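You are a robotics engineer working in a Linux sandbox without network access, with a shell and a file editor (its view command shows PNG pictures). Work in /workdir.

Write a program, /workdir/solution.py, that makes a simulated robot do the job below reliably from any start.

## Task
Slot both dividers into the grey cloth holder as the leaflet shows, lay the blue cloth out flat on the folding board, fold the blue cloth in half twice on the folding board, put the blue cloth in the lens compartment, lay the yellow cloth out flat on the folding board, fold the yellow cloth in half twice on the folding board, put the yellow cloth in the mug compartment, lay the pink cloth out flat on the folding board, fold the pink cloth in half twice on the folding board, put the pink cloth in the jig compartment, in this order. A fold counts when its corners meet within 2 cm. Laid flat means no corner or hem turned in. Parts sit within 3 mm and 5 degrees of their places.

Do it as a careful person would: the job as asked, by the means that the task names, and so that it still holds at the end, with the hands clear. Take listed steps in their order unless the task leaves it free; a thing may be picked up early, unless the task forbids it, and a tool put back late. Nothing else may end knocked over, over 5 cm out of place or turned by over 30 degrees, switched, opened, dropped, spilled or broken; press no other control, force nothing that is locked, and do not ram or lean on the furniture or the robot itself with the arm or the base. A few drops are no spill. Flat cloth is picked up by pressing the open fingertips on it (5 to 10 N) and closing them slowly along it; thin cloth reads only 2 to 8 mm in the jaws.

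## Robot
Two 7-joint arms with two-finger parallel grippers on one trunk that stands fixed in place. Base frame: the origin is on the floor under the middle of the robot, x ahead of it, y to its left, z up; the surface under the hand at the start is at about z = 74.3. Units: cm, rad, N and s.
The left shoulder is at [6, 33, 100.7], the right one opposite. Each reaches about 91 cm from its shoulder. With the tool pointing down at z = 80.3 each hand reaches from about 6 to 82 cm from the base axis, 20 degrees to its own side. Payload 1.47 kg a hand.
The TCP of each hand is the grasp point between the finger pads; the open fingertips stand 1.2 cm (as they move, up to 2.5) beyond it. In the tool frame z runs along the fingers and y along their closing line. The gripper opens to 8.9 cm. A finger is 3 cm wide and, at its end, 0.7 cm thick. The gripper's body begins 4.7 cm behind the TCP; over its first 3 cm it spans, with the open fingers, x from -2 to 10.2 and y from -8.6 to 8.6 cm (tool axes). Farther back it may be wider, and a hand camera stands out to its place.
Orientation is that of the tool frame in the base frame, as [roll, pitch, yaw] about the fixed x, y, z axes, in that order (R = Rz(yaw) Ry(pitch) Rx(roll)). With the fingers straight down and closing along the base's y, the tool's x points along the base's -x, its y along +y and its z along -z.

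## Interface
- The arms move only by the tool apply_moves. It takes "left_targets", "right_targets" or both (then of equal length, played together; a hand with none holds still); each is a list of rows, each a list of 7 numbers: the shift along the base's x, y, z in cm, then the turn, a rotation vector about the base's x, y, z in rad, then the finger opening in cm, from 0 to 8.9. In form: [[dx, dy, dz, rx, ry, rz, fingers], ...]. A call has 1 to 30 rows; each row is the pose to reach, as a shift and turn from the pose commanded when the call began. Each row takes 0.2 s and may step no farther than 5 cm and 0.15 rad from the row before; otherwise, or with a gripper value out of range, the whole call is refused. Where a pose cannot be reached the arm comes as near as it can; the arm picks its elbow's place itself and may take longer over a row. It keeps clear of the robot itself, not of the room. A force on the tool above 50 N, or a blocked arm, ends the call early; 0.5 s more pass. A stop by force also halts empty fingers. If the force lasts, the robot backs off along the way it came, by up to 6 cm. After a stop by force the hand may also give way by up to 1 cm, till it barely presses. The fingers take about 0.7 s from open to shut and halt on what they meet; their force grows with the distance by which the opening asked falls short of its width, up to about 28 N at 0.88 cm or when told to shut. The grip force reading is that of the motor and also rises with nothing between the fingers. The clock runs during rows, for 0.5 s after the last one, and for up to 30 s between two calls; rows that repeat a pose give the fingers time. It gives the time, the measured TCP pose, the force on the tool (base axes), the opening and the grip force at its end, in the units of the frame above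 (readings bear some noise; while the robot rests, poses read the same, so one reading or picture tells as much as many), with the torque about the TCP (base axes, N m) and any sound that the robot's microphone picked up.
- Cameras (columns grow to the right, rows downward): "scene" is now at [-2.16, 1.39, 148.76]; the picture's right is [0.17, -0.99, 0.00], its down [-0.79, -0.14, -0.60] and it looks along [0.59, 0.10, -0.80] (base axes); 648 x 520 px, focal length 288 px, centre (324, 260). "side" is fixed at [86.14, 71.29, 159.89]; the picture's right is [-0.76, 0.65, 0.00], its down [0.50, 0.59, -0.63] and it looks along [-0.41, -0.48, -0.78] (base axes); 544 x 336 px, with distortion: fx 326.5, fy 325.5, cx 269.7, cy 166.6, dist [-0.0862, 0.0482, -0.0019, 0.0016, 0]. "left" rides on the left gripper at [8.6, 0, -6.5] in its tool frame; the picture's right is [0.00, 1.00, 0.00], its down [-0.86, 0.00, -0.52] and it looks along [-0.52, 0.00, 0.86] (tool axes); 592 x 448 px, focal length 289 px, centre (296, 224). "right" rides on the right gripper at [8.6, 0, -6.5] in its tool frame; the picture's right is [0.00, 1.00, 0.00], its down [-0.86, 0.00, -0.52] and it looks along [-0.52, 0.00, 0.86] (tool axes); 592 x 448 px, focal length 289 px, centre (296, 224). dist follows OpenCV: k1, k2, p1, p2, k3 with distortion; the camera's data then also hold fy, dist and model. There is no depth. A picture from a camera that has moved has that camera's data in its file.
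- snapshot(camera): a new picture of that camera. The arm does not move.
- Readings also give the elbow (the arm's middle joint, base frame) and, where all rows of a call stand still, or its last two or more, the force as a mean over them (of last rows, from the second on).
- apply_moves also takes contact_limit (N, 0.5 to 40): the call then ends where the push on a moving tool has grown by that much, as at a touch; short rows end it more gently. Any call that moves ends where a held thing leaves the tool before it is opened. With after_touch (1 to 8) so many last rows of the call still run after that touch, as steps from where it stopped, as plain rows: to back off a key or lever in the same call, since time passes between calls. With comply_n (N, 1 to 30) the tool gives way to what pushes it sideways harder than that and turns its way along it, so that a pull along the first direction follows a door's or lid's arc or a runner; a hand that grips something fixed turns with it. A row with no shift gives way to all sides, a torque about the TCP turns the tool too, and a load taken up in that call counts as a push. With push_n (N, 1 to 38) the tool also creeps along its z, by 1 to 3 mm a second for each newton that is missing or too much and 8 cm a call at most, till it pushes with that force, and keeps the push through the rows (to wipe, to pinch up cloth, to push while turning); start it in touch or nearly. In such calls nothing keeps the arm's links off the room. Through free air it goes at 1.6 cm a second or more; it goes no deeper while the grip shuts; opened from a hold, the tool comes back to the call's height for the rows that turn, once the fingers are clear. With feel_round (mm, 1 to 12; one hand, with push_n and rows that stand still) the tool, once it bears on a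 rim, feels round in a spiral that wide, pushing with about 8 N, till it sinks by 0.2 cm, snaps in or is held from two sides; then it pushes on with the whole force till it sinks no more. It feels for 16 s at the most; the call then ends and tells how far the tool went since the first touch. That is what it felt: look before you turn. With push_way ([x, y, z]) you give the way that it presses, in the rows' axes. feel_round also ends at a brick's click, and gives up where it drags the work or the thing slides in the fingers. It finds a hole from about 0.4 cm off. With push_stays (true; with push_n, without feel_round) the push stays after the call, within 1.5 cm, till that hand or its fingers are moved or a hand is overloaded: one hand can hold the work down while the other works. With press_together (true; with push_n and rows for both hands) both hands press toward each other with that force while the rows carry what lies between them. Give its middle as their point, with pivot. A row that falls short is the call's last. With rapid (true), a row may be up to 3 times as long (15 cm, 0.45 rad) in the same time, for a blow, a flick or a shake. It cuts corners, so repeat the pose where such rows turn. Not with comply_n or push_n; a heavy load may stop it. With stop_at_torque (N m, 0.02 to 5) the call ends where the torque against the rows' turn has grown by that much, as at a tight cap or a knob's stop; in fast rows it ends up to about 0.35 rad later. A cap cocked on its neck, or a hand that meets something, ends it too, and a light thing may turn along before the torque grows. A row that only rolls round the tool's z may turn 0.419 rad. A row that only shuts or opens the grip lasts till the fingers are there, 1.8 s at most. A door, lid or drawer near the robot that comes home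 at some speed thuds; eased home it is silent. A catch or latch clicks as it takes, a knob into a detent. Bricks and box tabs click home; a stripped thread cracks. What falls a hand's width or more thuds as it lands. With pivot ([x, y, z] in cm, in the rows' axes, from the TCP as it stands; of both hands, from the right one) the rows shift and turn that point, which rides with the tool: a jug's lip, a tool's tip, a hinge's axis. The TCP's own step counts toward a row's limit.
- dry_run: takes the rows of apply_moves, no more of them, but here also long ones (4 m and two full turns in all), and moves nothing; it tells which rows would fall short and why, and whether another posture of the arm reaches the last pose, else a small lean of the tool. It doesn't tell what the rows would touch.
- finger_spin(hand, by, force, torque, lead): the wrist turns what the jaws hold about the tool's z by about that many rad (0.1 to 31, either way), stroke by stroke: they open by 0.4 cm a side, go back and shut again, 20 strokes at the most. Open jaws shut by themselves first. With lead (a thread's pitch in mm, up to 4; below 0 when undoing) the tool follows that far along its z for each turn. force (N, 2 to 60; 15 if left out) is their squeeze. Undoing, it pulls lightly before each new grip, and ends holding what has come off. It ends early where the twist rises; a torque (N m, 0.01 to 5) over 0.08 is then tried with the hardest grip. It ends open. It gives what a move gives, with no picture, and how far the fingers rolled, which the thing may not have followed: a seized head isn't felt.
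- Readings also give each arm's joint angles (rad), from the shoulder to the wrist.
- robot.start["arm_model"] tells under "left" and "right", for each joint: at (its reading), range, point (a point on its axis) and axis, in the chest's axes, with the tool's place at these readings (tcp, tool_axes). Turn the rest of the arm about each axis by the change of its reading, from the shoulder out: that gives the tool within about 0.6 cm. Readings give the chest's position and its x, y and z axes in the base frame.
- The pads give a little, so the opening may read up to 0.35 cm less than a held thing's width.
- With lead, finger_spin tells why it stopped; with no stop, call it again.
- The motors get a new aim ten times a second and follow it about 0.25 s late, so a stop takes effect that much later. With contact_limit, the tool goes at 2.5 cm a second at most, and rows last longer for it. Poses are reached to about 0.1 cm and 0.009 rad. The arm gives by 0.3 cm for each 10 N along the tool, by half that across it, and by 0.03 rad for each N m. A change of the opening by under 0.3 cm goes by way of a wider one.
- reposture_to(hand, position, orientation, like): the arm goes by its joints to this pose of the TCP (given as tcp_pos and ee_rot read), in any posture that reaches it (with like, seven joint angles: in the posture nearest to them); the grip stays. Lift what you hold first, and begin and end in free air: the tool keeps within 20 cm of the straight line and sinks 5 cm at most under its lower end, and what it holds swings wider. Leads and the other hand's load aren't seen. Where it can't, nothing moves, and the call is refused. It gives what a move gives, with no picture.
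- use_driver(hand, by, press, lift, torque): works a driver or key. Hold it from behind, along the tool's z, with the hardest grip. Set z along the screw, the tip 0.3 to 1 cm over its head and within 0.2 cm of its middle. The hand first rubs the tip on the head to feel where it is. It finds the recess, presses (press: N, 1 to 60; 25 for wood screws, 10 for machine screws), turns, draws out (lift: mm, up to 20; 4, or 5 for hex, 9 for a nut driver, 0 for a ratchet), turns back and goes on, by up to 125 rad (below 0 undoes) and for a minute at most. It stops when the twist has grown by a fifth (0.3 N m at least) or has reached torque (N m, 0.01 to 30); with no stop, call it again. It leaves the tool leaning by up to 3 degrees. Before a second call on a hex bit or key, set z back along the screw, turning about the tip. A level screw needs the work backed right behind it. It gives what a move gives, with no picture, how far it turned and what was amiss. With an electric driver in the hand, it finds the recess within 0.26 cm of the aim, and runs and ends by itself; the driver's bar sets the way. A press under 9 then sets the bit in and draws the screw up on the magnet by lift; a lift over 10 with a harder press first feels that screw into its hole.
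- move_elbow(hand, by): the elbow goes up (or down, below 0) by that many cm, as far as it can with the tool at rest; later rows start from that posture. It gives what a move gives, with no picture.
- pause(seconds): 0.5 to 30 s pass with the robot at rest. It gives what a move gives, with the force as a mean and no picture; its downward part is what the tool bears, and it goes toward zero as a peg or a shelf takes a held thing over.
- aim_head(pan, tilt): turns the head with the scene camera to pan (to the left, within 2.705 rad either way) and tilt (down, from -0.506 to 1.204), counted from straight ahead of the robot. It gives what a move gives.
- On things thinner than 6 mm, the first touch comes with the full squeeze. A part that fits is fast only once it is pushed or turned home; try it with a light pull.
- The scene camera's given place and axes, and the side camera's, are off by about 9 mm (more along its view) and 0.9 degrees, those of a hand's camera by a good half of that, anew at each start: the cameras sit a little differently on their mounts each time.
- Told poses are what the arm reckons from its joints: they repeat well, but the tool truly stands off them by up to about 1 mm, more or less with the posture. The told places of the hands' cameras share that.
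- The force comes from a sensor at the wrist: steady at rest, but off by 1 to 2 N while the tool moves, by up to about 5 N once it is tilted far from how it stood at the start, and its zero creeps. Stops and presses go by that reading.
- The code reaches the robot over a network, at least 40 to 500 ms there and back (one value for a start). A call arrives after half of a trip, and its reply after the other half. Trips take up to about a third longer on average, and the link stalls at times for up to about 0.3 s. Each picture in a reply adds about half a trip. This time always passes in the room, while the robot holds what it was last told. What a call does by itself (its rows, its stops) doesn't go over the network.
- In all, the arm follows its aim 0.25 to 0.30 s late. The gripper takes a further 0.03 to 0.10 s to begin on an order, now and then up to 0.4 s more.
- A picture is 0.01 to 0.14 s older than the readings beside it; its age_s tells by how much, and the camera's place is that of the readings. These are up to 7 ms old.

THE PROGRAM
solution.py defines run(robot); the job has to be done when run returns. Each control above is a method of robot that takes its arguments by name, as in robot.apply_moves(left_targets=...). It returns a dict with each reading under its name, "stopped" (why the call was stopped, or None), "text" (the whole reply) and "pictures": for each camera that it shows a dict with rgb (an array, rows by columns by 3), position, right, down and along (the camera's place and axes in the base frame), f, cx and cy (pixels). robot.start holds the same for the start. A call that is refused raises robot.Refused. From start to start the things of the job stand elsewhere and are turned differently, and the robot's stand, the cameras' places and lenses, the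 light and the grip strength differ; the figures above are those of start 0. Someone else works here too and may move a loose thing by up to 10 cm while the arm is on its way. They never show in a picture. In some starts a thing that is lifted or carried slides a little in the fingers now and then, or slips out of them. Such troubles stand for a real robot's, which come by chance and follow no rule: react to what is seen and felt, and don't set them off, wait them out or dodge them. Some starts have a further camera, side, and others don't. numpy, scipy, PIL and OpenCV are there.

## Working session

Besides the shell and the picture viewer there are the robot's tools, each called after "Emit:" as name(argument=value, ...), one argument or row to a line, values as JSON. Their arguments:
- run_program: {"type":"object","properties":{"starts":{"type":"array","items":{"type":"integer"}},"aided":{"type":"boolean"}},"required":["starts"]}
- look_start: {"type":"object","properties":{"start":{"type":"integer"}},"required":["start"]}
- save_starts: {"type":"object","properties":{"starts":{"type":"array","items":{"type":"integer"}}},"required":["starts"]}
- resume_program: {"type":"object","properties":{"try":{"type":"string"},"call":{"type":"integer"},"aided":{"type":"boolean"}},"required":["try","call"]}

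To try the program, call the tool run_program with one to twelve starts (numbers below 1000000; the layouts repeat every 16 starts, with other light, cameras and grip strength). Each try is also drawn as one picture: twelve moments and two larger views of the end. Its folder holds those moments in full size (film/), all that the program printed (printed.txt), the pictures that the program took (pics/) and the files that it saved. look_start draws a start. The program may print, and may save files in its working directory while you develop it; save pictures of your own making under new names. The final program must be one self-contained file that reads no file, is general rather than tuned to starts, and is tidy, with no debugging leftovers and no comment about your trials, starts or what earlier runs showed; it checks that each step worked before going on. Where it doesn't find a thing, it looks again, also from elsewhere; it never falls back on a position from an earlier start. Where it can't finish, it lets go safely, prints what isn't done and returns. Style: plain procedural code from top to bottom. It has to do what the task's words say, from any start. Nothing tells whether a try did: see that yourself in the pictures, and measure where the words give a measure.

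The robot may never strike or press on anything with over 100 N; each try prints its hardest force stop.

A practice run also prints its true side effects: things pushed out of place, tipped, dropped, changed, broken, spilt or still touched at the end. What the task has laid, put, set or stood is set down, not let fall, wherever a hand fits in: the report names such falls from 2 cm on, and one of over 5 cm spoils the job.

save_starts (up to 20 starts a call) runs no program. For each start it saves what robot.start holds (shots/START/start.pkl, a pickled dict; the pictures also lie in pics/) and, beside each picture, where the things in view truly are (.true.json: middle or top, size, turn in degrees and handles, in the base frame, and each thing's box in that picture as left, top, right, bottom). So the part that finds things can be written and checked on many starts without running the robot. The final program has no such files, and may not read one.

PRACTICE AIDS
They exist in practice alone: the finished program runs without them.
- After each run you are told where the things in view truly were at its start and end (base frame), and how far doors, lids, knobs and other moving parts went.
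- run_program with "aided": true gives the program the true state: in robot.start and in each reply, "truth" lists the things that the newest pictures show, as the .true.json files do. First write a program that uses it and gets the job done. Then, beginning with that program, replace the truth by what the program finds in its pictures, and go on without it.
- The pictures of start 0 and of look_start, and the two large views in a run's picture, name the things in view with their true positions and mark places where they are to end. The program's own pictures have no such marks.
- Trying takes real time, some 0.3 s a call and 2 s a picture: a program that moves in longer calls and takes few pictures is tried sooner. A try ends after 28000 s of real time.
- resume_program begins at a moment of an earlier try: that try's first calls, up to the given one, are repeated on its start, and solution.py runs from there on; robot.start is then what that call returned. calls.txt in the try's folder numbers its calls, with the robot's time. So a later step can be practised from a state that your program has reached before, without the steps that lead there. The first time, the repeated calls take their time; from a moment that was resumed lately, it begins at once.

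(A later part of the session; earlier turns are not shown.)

```bash
cd /workdir && cat src/45_outline.py src/50_cloth.py
```

```text
# ---------------------------------------------------------------- the shape of a cloth

def cross(a, b):
    return a[..., 0] * b[..., 1] - a[..., 1] * b[..., 0]


def area_of(outline):
    return cross(outline, np.roll(outline, -1, axis=0)).sum() / 2


def depth_in(outline, point):
    """How far a point lies inside an outline; below zero outside."""
    return cv2.pointPolygonTest(outline.astype(np.float32), (float(point[0]), float(point[1])), True)


def cloth_share(view, colour):
    """Per pixel, the part of it that is covered by something of the cloth's colour."""
    sure = colourfulness(view, colour) > (0.45 if colour == "yellow" else 0.25)
    sure = cv2.morphologyEx(sure.astype(np.uint8), cv2.MORPH_OPEN, np.ones((3, 3)))
    tint = cv2.GaussianBlur(view["rgb"].astype(np.float32), (0, 0), 0.6) @ np.float32(TINTS[colour])
    inner, outer = cv2.erode(sure, np.ones((5, 5))), 1 - cv2.dilate(sure, np.ones((7, 7)))
    high, low = (cv2.GaussianBlur(tint * part, (0, 0), 2.5) / (cv2.GaussianBlur(np.float32(part), (0, 0), 2.5) + 1e-4)
                 for part in (inner, outer))
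    share = np.clip((tint - low) / np.maximum(high - low, 12), 0, 1)
    return np.where(inner | outer, inner, share).astype(np.float32)


def evenly_spaced(outline):
    """The outline, smoothed, running anticlockwise, with a point every millimetre."""
    outline = gaussian_filter1d(outline[::int(np.sign(area_of(outline)))], 1.5, axis=0, mode="wrap")
    closed = np.vstack([outline, outline[:1]])
    run = np.append(0, np.cumsum(np.linalg.norm(np.diff(closed, axis=0), axis=1)))
    return np.transpose([np.interp(np.arange(0, run[-1], 0.1), run, c) for c in closed.T])


def cloth_outline(view, colour, z):
    """The outline of the cloth as if it lay at this height, or None. Labels and table legs are too slim for it."""
    share = cloth_share(view, colour)
    points = level_grid((5, -110), (110, 100), z, 2)
    covered = (resample(view, share, points)[0] > 0.5).astype(np.uint8)
    depth = cv2.distanceTransform(covered, cv2.DIST_L2, 5) / 2
    if depth.max() < 3.3:
        return None
    parts = cv2.connectedComponents(covered)[1]
    rough = points[(parts == parts.flat[depth.argmax()]) & (depth > 2.2), :2]
    fine = level_grid(rough.min(axis=0) - 8, rough.max(axis=0) + 8, z, 10)
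    outline = patches(resample(view, share, fine)[0] > 0.5, 0)[0]
    return evenly_spaced(fine[outline[:, 1], outline[:, 0], :2])


def fitted_line(points):
    """A point on the best line through these points, its direction along them, and their scatter."""
    middle = points.mean(axis=0)
    way = np.linalg.svd(points - middle, full_matrices=False)[2][0]
    way *= np.sign((points[-1] - points[0]) @ way)
    return middle, way, np.std(cross(points - middle, way))


def stretch_of(outline, first, last):
    return outline.take(range(first, last if last > first else last + len(outline)), axis=0, mode="wrap")


def corners_of(outline):
    """The outline's corners in turn. Their flaw is 0 if sharp and square, and about 1 if doubtful."""
    before, after = outline - np.roll(outline, 25, axis=0), np.roll(outline, -25, axis=0) - outline
    bend = gaussian_filter1d(np.arctan2(cross(before, after), (before * after).sum(axis=1)), 2, mode="wrap")
    found = []
    for i in np.flatnonzero((bend > 0.5) & (bend == maximum_filter1d(bend, 51, mode="wrap"))):
        a, into, rough_a = fitted_line(stretch_of(outline, i - 55, i - 10))
        b, out, rough_b = fitted_line(stretch_of(outline, i + 10, i + 55))
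        place = a + into * cross(b - a, out) / max(cross(into, out), 0.3)
        blunt = np.linalg.norm(stretch_of(outline, i - 15, i + 15) - place, axis=1).min()
        askew = np.arctan2(cross(into, out), into @ out) - np.pi / 2
        flaw = np.linalg.norm([askew / 0.6, blunt / 1.2, rough_a / 0.35, rough_b / 0.35])
        found.append({"index": i, "place": place if blunt < 0.7 else outline[i], "flaw": min(flaw, 1.5)})
    return found


def edges_of(outline):
    """The long stretches between two corners, with a flaw that is low for a whole edge of the cloth."""
    found = []
    for first, last in itertools.permutations(corners_of(outline), 2):
        chord = last["place"] - first["place"]
        between = stretch_of(outline, first["index"], last["index"])
        bulge = np.abs(cross(between - first["place"], unit(chord))).max()
        spare = np.linalg.norm(chord) - CLOTH
        misfit = spare / 1.5 if spare > 0 else min(-spare / 5, 0.7 - spare / 15)
        if HANDS_APART + 3 < np.linalg.norm(chord) and bulge < 6:
            found.append({"ends": (first["place"], last["place"]), "span": np.linalg.norm(chord),
                          "length": min(max(len(between) / 10, CLOTH + spare), CLOTH + spare + 2, CLOTH),
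                          "flaw": np.linalg.norm([first["flaw"], last["flaw"], bulge / 3, misfit])})
    return found


def quadrangle(outline):
    """The four-sided figure that fits an outline: its corners, anticlockwise."""
    box = cv2.boxPoints(cv2.minAreaRect(outline.astype(np.float32)))
    ends = sorted(np.linalg.norm(outline - corner, axis=1).argmin() for corner in box)
    sides = [stretch_of(outline, first, last) for first, last in zip(ends, np.roll(ends, -1))]
    found = []
    for before, after in zip(sides[-1:] + sides[:-1], sides):
        (a, into, _), (b, out, _) = fitted_line(before[-70:][:62]), fitted_line(after[:70][-62:])
        found.append(a + into * cross(b - a, out) / max(cross(into, out), 0.3))
    return np.array(found)


def side_lengths(figure):
    return np.linalg.norm(np.roll(figure, -1, axis=0) - figure, axis=1)


def lies_flat(outline):
    """True if the outline is that of the whole cloth, with no corner or hem turned in."""
    square = quadrangle(outline)
    missing = max(-depth_in(outline, corner) for corner in square)
    sides = side_lengths(square)
    return area_of(outline) > 0.9 * CLOTH ** 2 and missing < 1.1 and CLOTH - 2.3 < sides.min() < sides.max() < CLOTH + 1


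# ---------------------------------------------------------------- finding and gripping cloth

V = {"bite0": 4.7, "roll1": 0.015, "inset0": 1.5, "tries": 7, "wipe": 0, "deep": 2.0, "fland": 1, "bite1": 4.7, "inset1": 1.5,
     "shove": 6, "over": 1.8, "adv": 2.5, "wide": 7.6, "flap2": 2.6, "arc": 8.3, "lean": 0.4, "out": 3.0, "low2": 1.8, "low3": 2.0,
     "share2": 0.56, "share3": 0.62, "lean3": 0.55, "side3": -1.57, "lift": 0.6, "pivot": 0.7, "land": 0.6, "edge1": 1}


def on_board(job, xy):
    """Board coordinates of a point or of points."""
    return (np.asarray(xy)[..., :2] - job["board"][:2]) @ np.column_stack(
        [heading(job["board"][3]), heading(job["board"][3] + np.pi / 2)])


def board_point(job, x, y):
    return from_frame(job["board"], [x, y, 0])[:2]


def holder_gap(job, xy):
    """How far a point lies outside the holder."""
    return np.abs(into_frame(job["holder"], [*xy[:2], 0])[:2]).max() - HOLDER / 2


def ground(job, xy):
    """The height of the board or the table at a point."""
    return job["board"][2] if np.abs(on_board(job, xy)).max() < BOARD / 2 + 1 else job["table"]


def nearer_hand(job, xy):
    """The hand on whose side of the board a point lies; on the board, the one that reaches it better."""
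    aside = on_board(job, xy)[1]
    if abs(aside) > BOARD / 2:
        return "left" if aside > 0 else "right"
    return min(HANDS, key=lambda h: abs(np.linalg.norm(xy[:2] - job["shoulder"][h][:2]) - 47))


def seen_whole(view, outline, z):
    """True if neither the picture's border nor the open fingers cut the outline."""
    pixels = project(view, np.column_stack([outline, np.full(len(outline), z)]))
    aside, low = ((pixels - [view["cx"], view["cy"]]) / view["f"]).T
    return in_picture(view, pixels, 4).all() and not np.any((low > 0.13) & (np.abs(aside) > 0.3))


def find_cloth(job, colour, place=None, height=46.0, above=0.2):
    """The cloth's outline, from a close look at where it should be, or else wherever it is."""
    z = job["board"][2] + above

    def finder(view):
        return cloth_outline(view, colour, z)

    for _ in range(5):
        if place is None:
            park(job)
            outline = head_search(job, finder)
            if outline is None:
                outline = hand_search(job, finder, from_frame(job["board"], SEARCH_PLACES))
            if outline is None:
                break
        else:
            hand = nearer_hand(job, place)
            park(job, [OTHER[hand]])
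            view = look_at(job, hand, [*place, z], height)
            untwist(job, hand)
            outline = finder(view)
            if outline is not None and seen_whole(view, outline, z):
                others = (cloth_outline(view, other, z) for other in LABELS if other != colour)
                job["others"] = [other for other in others if other is not None]
                return outline
            height = min(height + 6, 58)
        place = None if outline is None else (outline.min(axis=0) + outline.max(axis=0)) / 2
    raise Unfinished("it is not to be seen")


def still_there(job, hand, colour, outline):
    """True if the cloth round the waiting hand lies as the outline says."""
    view = look(job, hand)
    q = job["pose"][hand]
    middle = q[:2] + heading(q[3])
    points = level_grid(middle - 6, middle + 6, job["board"][2] + 0.4, 1)
    share, seen = resample(view, cloth_share(view, colour), points)
    seen &= project(view, points)[..., 1] < view["cy"] + 0.1 * view["f"]
    depths = np.array([depth_in(outline, point) for point in points[seen]])
    return np.sum(((share[seen] > 0.5) != (depths > 0)) & (np.abs(depths) > 1.0)) < 5


def leaning_along(job, hand, q):
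    """The pose, leaning as far as the arm needs, but so that both fingertips stay at one height."""
    way = heading(q[3]) * np.sign(np.cos(q[3] - azimuth(job, hand, q)))
    leant = [changed(q, lean=q[4:6] + lean * way) for lean in np.arange(0, 0.3, 0.03)]
    return next((p for p in leant if stretch(job, hand, p) < ARM_LENGTH - 1.2), None)


def reaching(job, hand, q):
    leant = leaning_along(job, hand, q)
    return within_reach(job, hand, q) if leant is None else leant


def cloth_grip(job, hand, point, inward, bite, width):
    """The open pose whose inner finger stands by the bite inside a point of the cloth's edge."""
    xy = point + (bite - width / 2) * heading(inward)
    yaw = wrapped(inward + np.pi / 2, azimuth(job, hand, xy), np.pi)
    return pose(xy, ground(job, xy), yaw, opening=width)


def straddling(inward, opening, thick):
    """The change of a shut pose that keeps the inner finger there, on cloth this thick, and the outer one off it."""
    roll = min(thick / (opening + 0.7), 0.22, thick / 1.5)
    return np.array([*-opening / 2 * heading(inward), -roll * opening / 2, 0, *roll * heading(inward), opening])


def work_fingers(job, hand, changes, force):
    """Go from the first of these changes of pose through the others, pressing down all the while."""
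    q = job["pose"][hand]
    send(job, {hand: [row_between(q, q + change - changes[0]) for change in changes[1:]]}, push_n=force, push_way=[0, 0, -1])


def holds_cloth(job, hands):
    return all(0.02 < job["reply"][h + "_opening"] < 2.2 for h in hands)


def hover(job, grips):
    """Bring the open hands over their grips."""
    return move(job, {h: reaching(job, h, changed(q, by=(0, 0, 10))) for h, q in grips.items()}, hold=1)


def pinch(job, hand, grip, inward, thick=0.0, force=5.0):
    """Press the open fingers on the cloth and shut them; at an edge, the inner one stays."""
    widths = np.linspace(grip[6], 0, int(2 * grip[6]))
    changes = [straddling(inward, w, thick) if thick else pose((0, 0), 0, 0, opening=w) for w in widths]
    grip = reaching(job, hand, changed(grip, lean=changes[0][4:6]))
    if not move(job, {hand: changed(grip, by=(0, 0, 5.5))}):
        return False
    touch_down(job, hand, grip[2] - 1.0, step=0.4)
    work_fingers(job, hand, changes[:1] * 3 + changes, force)
    return holds_cloth(job, [hand])


def open_on_cloth(job, hand, inward, opening=4.0, roll=0.0):
    """Pin the cloth down with the inner finger while the outer one opens away from it."""
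    q = commanded(job, hand)
    move(job, {hand: changed(q, lean=q[4:6] - roll * heading(inward))})
    touch_down(job, hand, job["table"] - 0.3, force=2, step=0.25)
    changes = [pose(-w / 2 * heading(inward), roll * w / 2, 0, opening=w) for w in np.linspace(0, opening, 10)]
    work_fingers(job, hand, changes, 3)


def holding_pose(job, hand, xy, z, yaw, lean):
    """The shut pose whose lowest point is at this height."""
    q = reaching(job, hand, pose(xy, z, yaw, lean))
    return changed(q, by=(0, 0, np.abs(tool_axes(q)[2, :2]) @ (FINGER / 2, 0.7)))


def lay_hem(job, goals, outward, flap, height=0.0, pull=0.0, opening=4.0):
    """Set the pinches down with the fingers pointing outward, so that the flap beyond them can't tuck under."""
    way = heading(outward)
    course = [(0.45 * flap - pull, flap + 0.7, V["land"]), (0.45 * flap - pull, 0.7 * flap, V["land"]),
              (-0.1 - pull, 0.25, V["land"]), (0, 0.45, 0)]
    ways = {h: [holding_pose(job, h, goal + x * way, job["board"][2] + height + z, job["pose"][h][3], lean * way)
                for x, z, lean in course] for h, goal in goals.items()}
    move(job, {h: ways[h][:1] for h in goals}, step=1.5)
    move(job, {h: ways[h][1:] for h in goals}, step=0.5)
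    mark(job, DBG["colour"], "held"); snap(job, goals, "held")
    for hand in goals:
        open_on_cloth(job, hand, wrapped(job["pose"][hand][3] + np.pi / 2, outward + np.pi, np.pi), opening, V["roll1"])
    clear_cloth(job, list(goals))


def let_cloth_go(job, hands, opening=4.5):
    """Open the fingers just clear of what is under them and take the hands up."""
    rise(job, hands, job["board"][2] + 0.8)
    move(job, {h: changed(commanded(job, h), opening=max(opening, job["opening"][h])) for h in hands}, hold=3)
    clear_cloth(job, hands)


def clear_cloth(job, hands):
    rise(job, hands, job["board"][2] + 5, step=1.5)
    rise(job, hands, job["board"][2] + 11)


def shove(job, point, along, goal, turn):
    """Press two fingertips, one behind the other along a direction, on the cloth and slide and turn it."""
    hand = nearer_hand(job, goal)
    park(job, [OTHER[hand]])
    yaw = wrapped(along + np.pi / 2, azimuth(job, hand, goal) - turn / 2, np.pi)
    first = pose(point, job["board"][2], yaw, opening=8.5)
    if hover(job, {hand: first}) and move(job, {hand: changed(commanded(job, hand), z=first[2] + 2.5)}):
        touch_down(job, hand, first[2] - 1.8, force=4, step=0.4)
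        last = changed(job["pose"][hand], by=(*goal - point, 0, turn))
        move(job, {hand: [job["pose"][hand]] * 4 + [last]}, step=0.8, turn=0.1, hold=1, push_n=V["shove"], push_way=[0, 0, -1])
    clear_cloth(job, [hand])


# ---------------------------------------------------------------- laying a cloth out

def grab(job, hand, outline, point, depth):
    """Pinch a crumpled cloth some way inside a point of its outline. True if it is held."""
    inward = bearing(middle_of(outline) - point)
    grip = cloth_grip(job, hand, point, inward, depth + 2.5, 5.0)
    park(job, [OTHER[hand]])
    if hover(job, {hand: grip}) and pinch(job, hand, grip, inward, force=6):
        return True
    let_cloth_go(job, [hand])
    return False


def drag(job, hand, way, turn):
    """Pull the held cloth along points (x, y, height) of the board, turning the hand, and let it go."""
    yaws = job["pose"][hand][3] + turn * np.minimum(np.linspace(0, 1.5, len(way)), 1)
    points = from_frame(job["board"], way)
    poses = [reaching(job, hand, pose(p, p[2], yaw)) for p, yaw in zip(points, yaws)]
    if V["fland"]:
        if move(job, {hand: poses[:-1]}, step=2.2):
            return lay_hem(job, {hand: points[-1, :2] - 2 * unit(points[-1] - points[-2])[:2]}, bearing(points[-1] - points[-2]), V["deep"] + 1.5, opening=5.0)
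    elif move(job, {hand: poses}, step=2.2):
        move(job, {hand: changed(commanded(job, hand), opening=4, by=unit(points[-1] - points[-2])[:2])}, hold=2)
    let_cloth_go(job, [hand])


def apart_from_others(job, point):
    """How far a point is from the other cloths, including what may be hidden of them."""
    return min((-depth_in(cv2.convexHull(o.astype(np.float32)), point) for o in job["others"]), default=99.0)


def leading_point(job, outline, towards, attempt):
    """A point of the outline by which to pull the cloth that way: a corner if there is one, away from other cloths."""
    middle = middle_of(outline)
    choice = [(c["place"], c["flaw"]) for c in corners_of(outline)] + [(point, 1.7) for point in outline[::25]]
    costs = [flaw - 2.5 * unit(point - middle) @ unit(towards) + max(9 - apart_from_others(job, point), 0) / 2
             for point, flaw in choice]
    return choice[np.argsort(costs)[attempt // 2 % 3]][0]


def fetch_cloth(job, outline, attempt):
    """Drag a cloth from the table on to the board, which also pulls it open."""
    middle = middle_of(outline)
    hand = nearer_hand(job, middle)
    side = SIDE[hand]
    point = leading_point(job, outline, heading(job["board"][3] - side * 2.0), attempt)
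    if grab(job, hand, outline, point, V["deep"] + 1.5 * (attempt % 2)):
        x, y = on_board(job, job["pose"][hand])
        way = [(x, y - side, 1.2), (min(x, 6), min(y * side - 3, 18) * side, 1.2), (7, 10 * side, 1.2),
               (7, 4 * side, 1.2), (-1, -5 * side, 1.2), (-8, -12 * side, 1.1)]
        drag(job, hand, way, wrapped(job["board"][3] - side * 2.36 - bearing(point - middle)))


def pull_open(job, outline, attempt):
    """Draw the top layer of a folded or bunched cloth over to the far side of the board."""
    middle = middle_of(outline)
    point = leading_point(job, outline, middle - job["board"][:2] + heading(2.4 * attempt), 0)
    hand = nearer_hand(job, job["board"])
    if grab(job, hand, outline, point, 3.0):
        start = on_board(job, job["pose"][hand])
        end = -12 * start / np.abs(start).max()
        drag(job, hand, [(*start * 0.8, 5), (0, 0, 11), (*end * 0.7, 5), (*end, 1.2)], 0)


def edge_point(outline, first, last, inset):
    """The point of the outline that lies so far from the first corner along the edge to the last."""
    along = unit(last - first)
    return outline[(np.abs((outline - first) @ along - inset) + 0.2 * np.abs(cross(outline - first, along))).argmin()]


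def edge_grips(job, outline, first, last, inset, bite):
    """Both hands' grips, cameras outward, on the edge between two corners that run anticlockwise, and its inward direction."""
    inward = bearing(last - first) + np.pi / 2
    points = edge_point(outline, first, last, inset), edge_point(outline, last, first, inset)
    grips = {}
    for hand, point in zip(HANDS, sorted(points, key=lambda point: -on_board(job, point)[1])):
        grip = cloth_grip(job, hand, point, inward, bite, 4.0)
        grips[hand] = changed(grip, yaw=wrapped(grip[3], job["board"][3] + SIDE[hand] * np.pi / 2, np.pi))
    return grips, inward


def take_edge(job, colour, outline, grips, inward, thick, force=5.0):
    """Pinch the cloth's edge with each of the hands. Unless all of them hold it, it is let go."""
    if not (hover(job, grips) and all(still_there(job, h, colour, outline) for h in grips)):
        return False
    for hand, grip in grips.items():
        for deeper in (0.0, 0.6):
            if pinch(job, hand, changed(grip, by=deeper * (thick > 0) * heading(inward)), inward, thick, force):
                break
            rise(job, [hand], grip[2] + 5.5)
    if holds_cloth(job, grips):
        mark(job, colour, "pinched")
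        return True
    for hand in grips:
        if holds_cloth(job, [hand]):
            open_on_cloth(job, hand, inward)
    let_cloth_go(job, list(grips))
    return False


def draw_out(job, inward, apart, course):
    """Lift what both hands hold, set it square across the board and take it along a course of (x, height)."""
    turn = wrapped(job["board"][3] - inward, 0, np.pi)
    ways = {}
    for hand in HANDS:
        q = job["pose"][hand]
        points = from_frame(job["board"], [(x, SIDE[hand] * apart / 2, z) for x, z in course])
        way = [changed(q, by=(*6 * heading(inward), 12)), *(pose(p, p[2], q[3] + turn) for p in points)]
        ways[hand] = [reaching(job, hand, p) for p in way]
    if not move(job, ways, step=2.2):
        move(job, {h: ways[h][-1:] for h in HANDS}, step=2.2)


def spread(job, colour, outline, edge, wipe):
    """Lift the cloth by its far edge till it hangs, and draw it out flat over the board.

    To wipe it, its lower end is drawn up over the table's edge, which turns out what is tucked under."""
    inset, flap = np.clip((edge["span"] - HANDS_APART) / 2, 1.5, V["inset0"]), V["bite0"] - 0.85
    grips, inward = edge_grips(job, outline, *edge["ends"], inset, V["bite0"])
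    if not take_edge(job, colour, outline, grips, inward, 0):
        return
    hang, end, front = CLOTH - flap, CLOTH / 2 - flap - 0.5, job["front"]
    apart = edge["length"] - 2 * inset
    if wipe:
        course = [(front - 1.5, hang + 3), (front - 1.5, hang - 5), (front + 9, hang - 9)]
    else:
        course = [(front + 2, hang + 4), (front + 2.5, hang + 1), (front + 10, hang - 5)]
    draw_out(job, inward, apart, [(-6, hang + 4), *course, (end - 5, 5)])
    lay_hem(job, {h: board_point(job, end, SIDE[h] * apart / 2) for h in HANDS}, job["board"][3], V["bite0"] - 2.7, pull=2.5)


def turn_to_far_side(job, edge):
    """The turn of the cloth that would make this edge its far one."""
    return wrapped(job["board"][3] + np.pi / 2 - bearing(edge["ends"][1] - edge["ends"][0]))


def in_both_hands_reach(job, edge):
    corners = on_board(job, edge["ends"])
    return (abs(turn_to_far_side(job, edge)) < 0.75 and np.abs(corners[:, 0]).max() < BOARD / 2 + 1
            and min(apart_from_others(job, corner) for corner in edge["ends"]) > 2
            and min(holder_gap(job, corner) for corner in edge["ends"]) > 3)


def lay_out(job, colour, place):
    """Work on the cloth till it lies flat and square on the board. Its outline then."""
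    centre = job["board"][:2]
    spreads, just_spread = 0, False
    for attempt in range(V["tries"]):
        outline = find_cloth(job, colour, place)
        place, middle = centre, middle_of(outline)
        edge = min(edges_of(outline), default=None, key=lambda e: e["flaw"] + (-0.5 if just_spread else 0.5) * (not in_both_hands_reach(job, e)))
        just_spread = False
        if np.abs(on_board(job, middle)).max() > BOARD / 2:
            mark(job, colour, "fetch")
            fetch_cloth(job, outline, attempt)
        elif lies_flat(outline) and np.abs(on_board(job, outline)).max() < BOARD / 2:
            return outline
        elif edge is None:
            mark(job, colour, "pull")
            pull_open(job, outline, attempt)
        elif in_both_hands_reach(job, edge) and not lies_flat(outline):
            mark(job, colour, "spread")
            spread(job, colour, outline, edge, spreads > 0 or V["wipe"])
            spreads, just_spread = spreads + 1, True
        else:
            mark(job, colour, "turn%.1f" % turn_to_far_side(job, edge))
            shove(job, middle, job["board"][3], centre, turn_to_far_side(job, edge))
    raise Unfinished("it would not lie flat")
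```

```bash
cd /workdir && cat src/60_fold.py; cat exp/v.py exp/e15.py exp/c3.py mk.sh
```

```text
# ---------------------------------------------------------------- folding and stowing

def edge_towards(figure, direction):
    """The figure's corners, beginning with the two of the side that faces a direction."""
    middles = (figure + np.roll(figure, -1, axis=0)) / 2 - figure.mean(axis=0)
    return np.roll(figure, -np.argmax([unit(middle) @ heading(direction) for middle in middles]), axis=0)


def rolled(hold, xy, z, roll, opening=0.0):
    """The pose with the lower fingertip at a place and the fingers pointing forward by the roll.

    A hold tells which way is forward, to which side the camera stands out and how far the wrist leans to the left."""
    forward, side, pitch = hold
    turn = Rotation.from_euler("xyz", [-pitch, -roll, forward]).as_matrix()
    shorter = FINGER_LINK - np.sqrt(FINGER_LINK ** 2 - (opening / 2 - 0.9) ** 2)
    middle = np.append(xy, z) + turn @ [np.sign(roll) * opening / 2, 0, -shorter]
    return pose_of(middle, turn @ tool_axes(pose(xy, z, side * np.pi / 2)), forward + side * np.pi / 2, opening)


def scoop(job, hand, point, hold, thick):
    """Grip the cloth flat where it hangs over the table's edge: one finger lifts it from below, the other shuts on it."""
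    corner = FINGER / 2 * np.sin(hold[2])
    under = min(job["front"] - on_board(job, point)[0] - 0.3 - corner * np.sin(SCOOP_ROLL), 1.5)
    room = np.clip(point[0] - PLATFORM - 3, 0, 1)
    low = corner - (under - 0.05) / np.tan(SCOOP_ROLL) - room
    course = [(7, 6), (-0.4, 3), (-0.9, 1.2), (-0.4, -room), (under - 0.05, low), (under, V["lift"]), (V["adv"] - 0.4, V["lift"] + 0.3), (V["adv"], V["lift"] + 0.4)]
    way = [rolled(hold, point + x * heading(hold[0]), job["table"] + z, SCOOP_ROLL, opening)
           for (x, z), opening in zip(course, [V["wide"]] * 7 + [0])]

    def take(*steps, **options):
        return move(job, {hand: [way[i] for i in steps]}, **options)

    if take(0, 1):
        take(2, 3, 4, step=0.5, contact_limit=8)
        if take(5, 6, step=0.5, contact_limit=8) and take(7, step=0.4, hold=2) and job["reply"][hand + "_opening"] > thick:
            snap(job, [hand], "scoop")
            return True
        snap(job, [hand], "missed")
        take(6, 2, 1, step=0.5)
    take(0)
    return False


def grip_at_edge(job, hand, colour, outline, side, aside, share, hold, layers):
    """Slide the side that faces a direction out over the table's edge, and grip it at a share of its length.

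    Gives the cloth's corners, with the two that droop reckoned from the far ones, or None."""
    a, b, c, d = edge_towards(quadrangle(outline), side)
    left, right = np.linalg.norm(a - d), np.linalg.norm(b - c)
    lengthwise = layers == 2
    inside = 12.0 if lengthwise else 6.8
    goal = board_point(job, job["front"] - V["over"] + inside, aside)
    for _ in range(4):
        outward = bearing(a + b - c - d) if lengthwise else bearing(c - d) - np.pi / 2
        turn = wrapped(job["board"][3] + np.pi - outward)
        point = (a + b) / 2 - inside * heading(outward)
        log("@edge", rnd(turn), rnd(goal - point), rnd(on_board(job, [a, b, c, d]), 1))
        if abs(turn) < 0.05 * layers and np.all(np.abs(on_board(job, goal) - on_board(job, point)) < (0.35, 1.5)):
            park(job, [OTHER[hand]])
            V["fig"] = rnd(on_board(job, [a, b, c, d]))
            if scoop(job, hand, a + share * (b - a), hold, 0.02):
                mark(job, colour, "pinched")
                return a, b, c, d
            mark(job, colour, "missed")
        else:
            shove(job, point, outward + (not lengthwise) * np.pi / 2, goal, turn)
        outline = find_cloth(job, colour, goal + (left / 2 - inside) * heading(job["board"][3]), 42, 0.2 * layers)
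        mark(job, colour, "shoved")
        a, b, c, d = edge_towards(quadrangle(outline), job["board"][3] + np.pi)
        if max(abs(np.linalg.norm(a - d) - left), abs(np.linalg.norm(b - c) - right)) > 3.5:
            break
        a, b = d + left * unit(a - d), c + right * unit(b - c)
    return None


def slip_out(job, hand, goal, hold, z, roll, travel):
    """Raise the upper finger and draw the lower one out from under the edge."""
    back = -np.sign(roll) * heading(hold[0])
    move(job, {hand: rolled(hold, goal, z, roll, 2.4)}, step=0.3, hold=2)
    snap(job, [hand], "open")
    move(job, {hand: [rolled(hold, goal + travel * back, z + 0.3, roll * 0.7, 2.4),
                      rolled(hold, goal + (travel + 0.4) * back, z + 5, roll * 0.5, 2.4)]}, step=0.8)
    snap(job, [hand], "out")
    mark(job, DBG["colour"], "out")


def pat(job, hand, point, outward):
    """Press the edge of a cloth down with the shut fingers, coming from inside so that it can't turn in."""
    q = job["pose"][hand]
    course = [(4.5, 7), (4.5, 3.4), (2.2, 2.4), (1.5, 1.5)]
    move(job, {hand: [holding_pose(job, hand, point - x * heading(outward), job["board"][2] + z, q[3], (0, 0)) for x, z in course]}, step=1.5)
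    touch_down(job, hand, job["board"][2], step=0.4)
    clear_cloth(job, [hand])


def corner_in_view(job, hand, colour, guess, outward):
    """The tip of the corner that points that way near a place."""
    view = look(job, hand)
    points = level_grid(guess - 6, guess + 6, job["board"][2] + 0.2, 10)
    covered = cv2.medianBlur(resample(view, cloth_share(view, colour), points)[0], 3) > 0.5
    found = points[covered, :2]
    return found[(found @ heading(outward)).argmax()] if len(found) else guess


def fold_once(job, colour, outline):
    """Lift the flat cloth by two corners, lay its lower half down and bring those corners back on to its end."""
    s = V["edge1"]
    ahead = job["board"][3]
    outward = ahead + (s < 0) * np.pi
    a, b, c, d = edge_towards(quadrangle(outline), outward)
    inset, flap = V["inset1"], V["bite1"] - 0.4
    grips, inward = edge_grips(job, outline, a, b, inset, V["bite1"])
    if not take_edge(job, colour, outline, grips, inward, 0):
        return
    hang, front = CLOTH - flap, job["front"]
    if s < 0:
        course = [(0, hang + 4), (front - 1.5, hang + 3), (front - 1.5, hang - 4), (front + 9, hang - 8)]
    else:
        course = [(4, hang + 3), (15, hang + 3), (15, hang + 2), (7, hang - 5)]
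    course += [(-s * x, z) for x, z in [(hang - 13.6, 6.5), (4, hang - 14), (0, hang - 14), (flap - 7, 5)]]
    draw_out(job, inward, np.linalg.norm(a - b) - 2 * inset, course)
    corners = {h: board_point(job, 11 * s, SIDE[h] * CLOTH / 2) for h in HANDS}
    for near in (False, True):
        corners = {h: corner_in_view(job, h, colour, corners[h], outward + s * SIDE[h] * np.pi / 4) for h in HANDS}
        goals = {h: corners[h] - flap * heading(outward) - SIDE[h] * (inset - 0.3) * heading(ahead + np.pi / 2) for h in HANDS}
        V.update({"seen_" + h: rnd(corners[h] - job["board"][:2]) for h in HANDS})
        mark(job, colour, "servo")
        if not near:
            move(job, {h: holding_pose(job, h, goals[h], job["board"][2] + 3.2, job["pose"][h][3], 0.3 * heading(outward))
                       for h in HANDS}, step=1.0, hold=1)
    lay_hem(job, goals, outward, V["bite1"] - 2.9, 0.25)


def midline(job):
    """Where the robot's middle lies across the board."""
    return on_board(job, np.mean(list(job["shoulder"].values()), axis=0))[1]


def fold_again(job, colour, outline):
    """Take one end of the strip at the table's edge and lay it on the other end."""
    forward, ahead = job["board"][3], heading(job["board"][3])
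    aside = np.clip(midline(job) + 8, -8, 8)
    hold = forward, -1, np.arcsin(np.clip((midline(job) - aside - 8) / HAND_LENGTH, 0, 0.6))
    share, low = V["share2"], V["low2"]
    figure = grip_at_edge(job, "left", colour, outline, forward - V["edge1"] * np.pi / 2, aside, share, hold, 2)
    if figure is None:
        raise Unfinished("no grip")
    a, b, c, d = figure
    start = a + share * (b - a) + V["adv"] * ahead
    goal = c + (1 - share) * np.linalg.norm(b - a) * unit(d - c) - V["flap2"] * ahead
    move(job, {"left": [rolled(
        hold, start + (goal - start) * (t / 2 + (1 - np.cos(np.pi * t)) / 4),
        job["board"][2] + 0.9 + (low - 0.9) * t + V["arc"] * np.sin(np.pi * t), SCOOP_ROLL - t * (SCOOP_ROLL + V["lean"]))
        for t in np.linspace(0, 1, 13)[1:]]}, step=1.6)
    mark(job, colour, "held"); snap(job, ["left"], "held")
    slip_out(job, "left", goal, hold, job["board"][2] + low, -V["lean"], V["out"])
    pat(job, "left", c + 1.7 * unit(d - c), forward)


def stow(job, colour, outline):
    """Take the folded cloth at the table's edge, tip it up, and tip it down again in its compartment."""
    forward = job["board"][3]
    centre = from_frame(job["holder"], LABELS[colour])
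    aside = min(max(midline(job) - 3, -8), midline(job) + 8) if midline(job) < 12 else midline(job) - 10
    hold = forward, 1, 0
    figure = grip_at_edge(job, "right", colour, outline, forward + V["side3"], aside, V["share3"], hold, 4)
    if figure is None:
        raise Unfinished("no grip")
    a, b, c, d = figure
    point, width, hang = a + V["share3"] * (b - a), np.linalg.norm(b - a), CLOTH / 2 - 3
    angles = np.linspace(0, np.pi / 2, 6)
    way = [rolled(hold, point + (V["adv"] + 0.9 * hang * (1 - np.cos(t))) * heading(forward), centre[2] + 1 + hang * np.sin(t),
                  SCOOP_ROLL - V["pivot"] * t) for t in angles[1:]]
    move(job, {"right": way + [changed(way[-1], by=(0, 0, 8))]}, step=1.6)
    mark(job, colour, "held"); snap(job, ["right"], "up")
    cramped = np.linalg.norm((centre - job["shoulder"]["right"])[:2]) < 50 or centre[0] < 46
    hold = job["holder"][3] - cramped * np.pi / 2, 1, 0
    ahead, left = heading(hold[0]), heading(hold[0] + np.pi / 2)
    goal = centre[:2] - 3.2 * ahead + (0.5 - V["share3"]) * width * left
    way = [rolled(hold, goal + 0.9 * hang * (1 - np.cos(t)) * ahead, centre[2] + V["low3"] + (hang + 1 - V["low3"]) * np.sin(t),
                  V["lean3"] - V["pivot"] * t) for t in angles[::-1]]
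    way = [within_reach(job, "right", q) for q in [changed(way[0], by=(*-3 * ahead, z)) for z in (8, 1.5)] + way]
    move(job, {"right": way[:1]}, step=2.5, hold=2)
    move(job, {"right": way[1:3]}, step=1.2)
    mark(job, colour, "held"); snap(job, ["right"], "in")
    move(job, {"right": way[3:]}, step=1.2)
    mark(job, colour, "held"); snap(job, ["right"], "held")
    slip_out(job, "right", goal, hold, centre[2] + V["low3"], V["lean3"], 2.2)
    pat(job, "right", centre[:2] - 5.8 * ahead + np.sign(-V["side3"] - 0.5) * (1.7 - width / 2) * left, hold[0] + np.pi)


ORDER = [0, 1, 2, 4, 6, 7, 9, 10, 13, 14, 15, 5]
def variants(pick):
    V.update(inset0=pick(1.5, 3.0), bite0=pick(4.6, 5.3), bite1=pick(4.6, 5.3), wipe=pick(0, 1), deep=pick(2.0, 3.5), fland=pick(0, 1))
    V["side3"], V["share3"] = pick((-1.57, 0.55), (-1.57, 0.75), (0, 0.45), (0, 0.25))
    V["lean"], V["low2"] = pick((0.4, 1.8), (0.62, 2.1))
    V.update(share2=pick(0.56, 0.68), pivot=pick(0.4, 0.7))
    V.update(edge1=pick(1, -1), roll1=pick(0.012, 0.03))
def run(robot):
    job = connect(robot); survey(job); b = job["board"]; DBG["joints"] = 1
    log("@known", json.dumps({"mount": {h: job["mount"][h].tolist() for h in HANDS}, "board": b.tolist(), "holder": job["holder"].tolist(), "front": job["front"], "level": job["level"]}))
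    for d in SLOTS:
        try: slot_divider(job, d)
        except Unfinished as e: log("@FAIL", d, e)
    for n, c in enumerate(LABELS):
        i = 3 * ORDER.index(START) + n
        r = np.random.RandomState(5)
        def pick(*xs): return xs[r.permutation(36)[i] % len(xs)]
        variants(pick)
        log("@" + c, job["reply"]["time"])
        try:
            stage("L", c); o = lay_out(job, c, None)
        except Unfinished as e:
            log("@FAIL", e); o = find_cloth(job, c, b[:2])
        try:
            mark(job, c, "end")
            stage("F1", c); fold_once(job, c, o)
            o = find_cloth(job, c, b[:2] - [3, 0], 38, 0.4); V["fig"] = rnd(on_board(job, quadrangle(o))); mark(job, c, "end")
            stage("F2", c); fold_again(job, c, o)
            o = find_cloth(job, c, job["pose"]["left"][:2] - [4, -4], 30, 0.8); V["fig"] = rnd(on_board(job, quadrangle(o))); mark(job, c, "end")
            stage("S", c); stow(job, c, o)
            o = find_cloth(job, c, from_frame(job["holder"], LABELS[c])[:2], 30, 0.8); V["fig"] = rnd(on_board(job, quadrangle(o))); mark(job, c, "end")
            if holder_gap(job, middle_of(o)) > 0: break
        except Unfinished as e: log("@FAIL", e); break
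import os, json
START = int(os.getcwd().split("start")[-1].split("_")[0]) if "start" in os.getcwd() else 0
def mark(job, c, tag):
    t = truth(c + " cloth")
    if t is None: return
    with open("marks.jsonl", "a") as f:
        f.write(json.dumps(dict(start=START, c=c, stage=DBG.get("stage"), tag=tag, K=rnd(np.array(t["own_corners"]) - job["board"][:3]), open=t["lies_open"], top=round(t["top_z"] - 74.3, 1),
            hands={h: rnd(job["pose"][h][:3] - job["board"][:3]) + [job["reply"][h + "_opening"]] for h in HANDS}, V=V, t=job["reply"]["time"])) + "\n")
def snap(job, hands, tag):
    old = DBG.get("tag"); DBG["tag"] = "z " + tag
    for h in hands: photo(job, h)
    DBG["tag"] = old
def stage(name, c):
    DBG["stage"] = name; DBG["colour"] = c; DBG["tag"] = name + " " + c
def closeup(job, hand, c, xy, tag):
    old = DBG.get("tag"); DBG["tag"] = "c " + tag + " " + c
    look_at(job, hand, [*xy, job["board"][2]], 19)
    DBG["tag"] = old
def corners(c): return np.array(truth(c + " cloth")["own_corners"])[:, :2]
#!/bin/bash
cd /workdir; cat $(ls src/*.py | grep -v 99_) exp/dbg.py "$@" > solution.py; python3 -m py_compile solution.py; date
```

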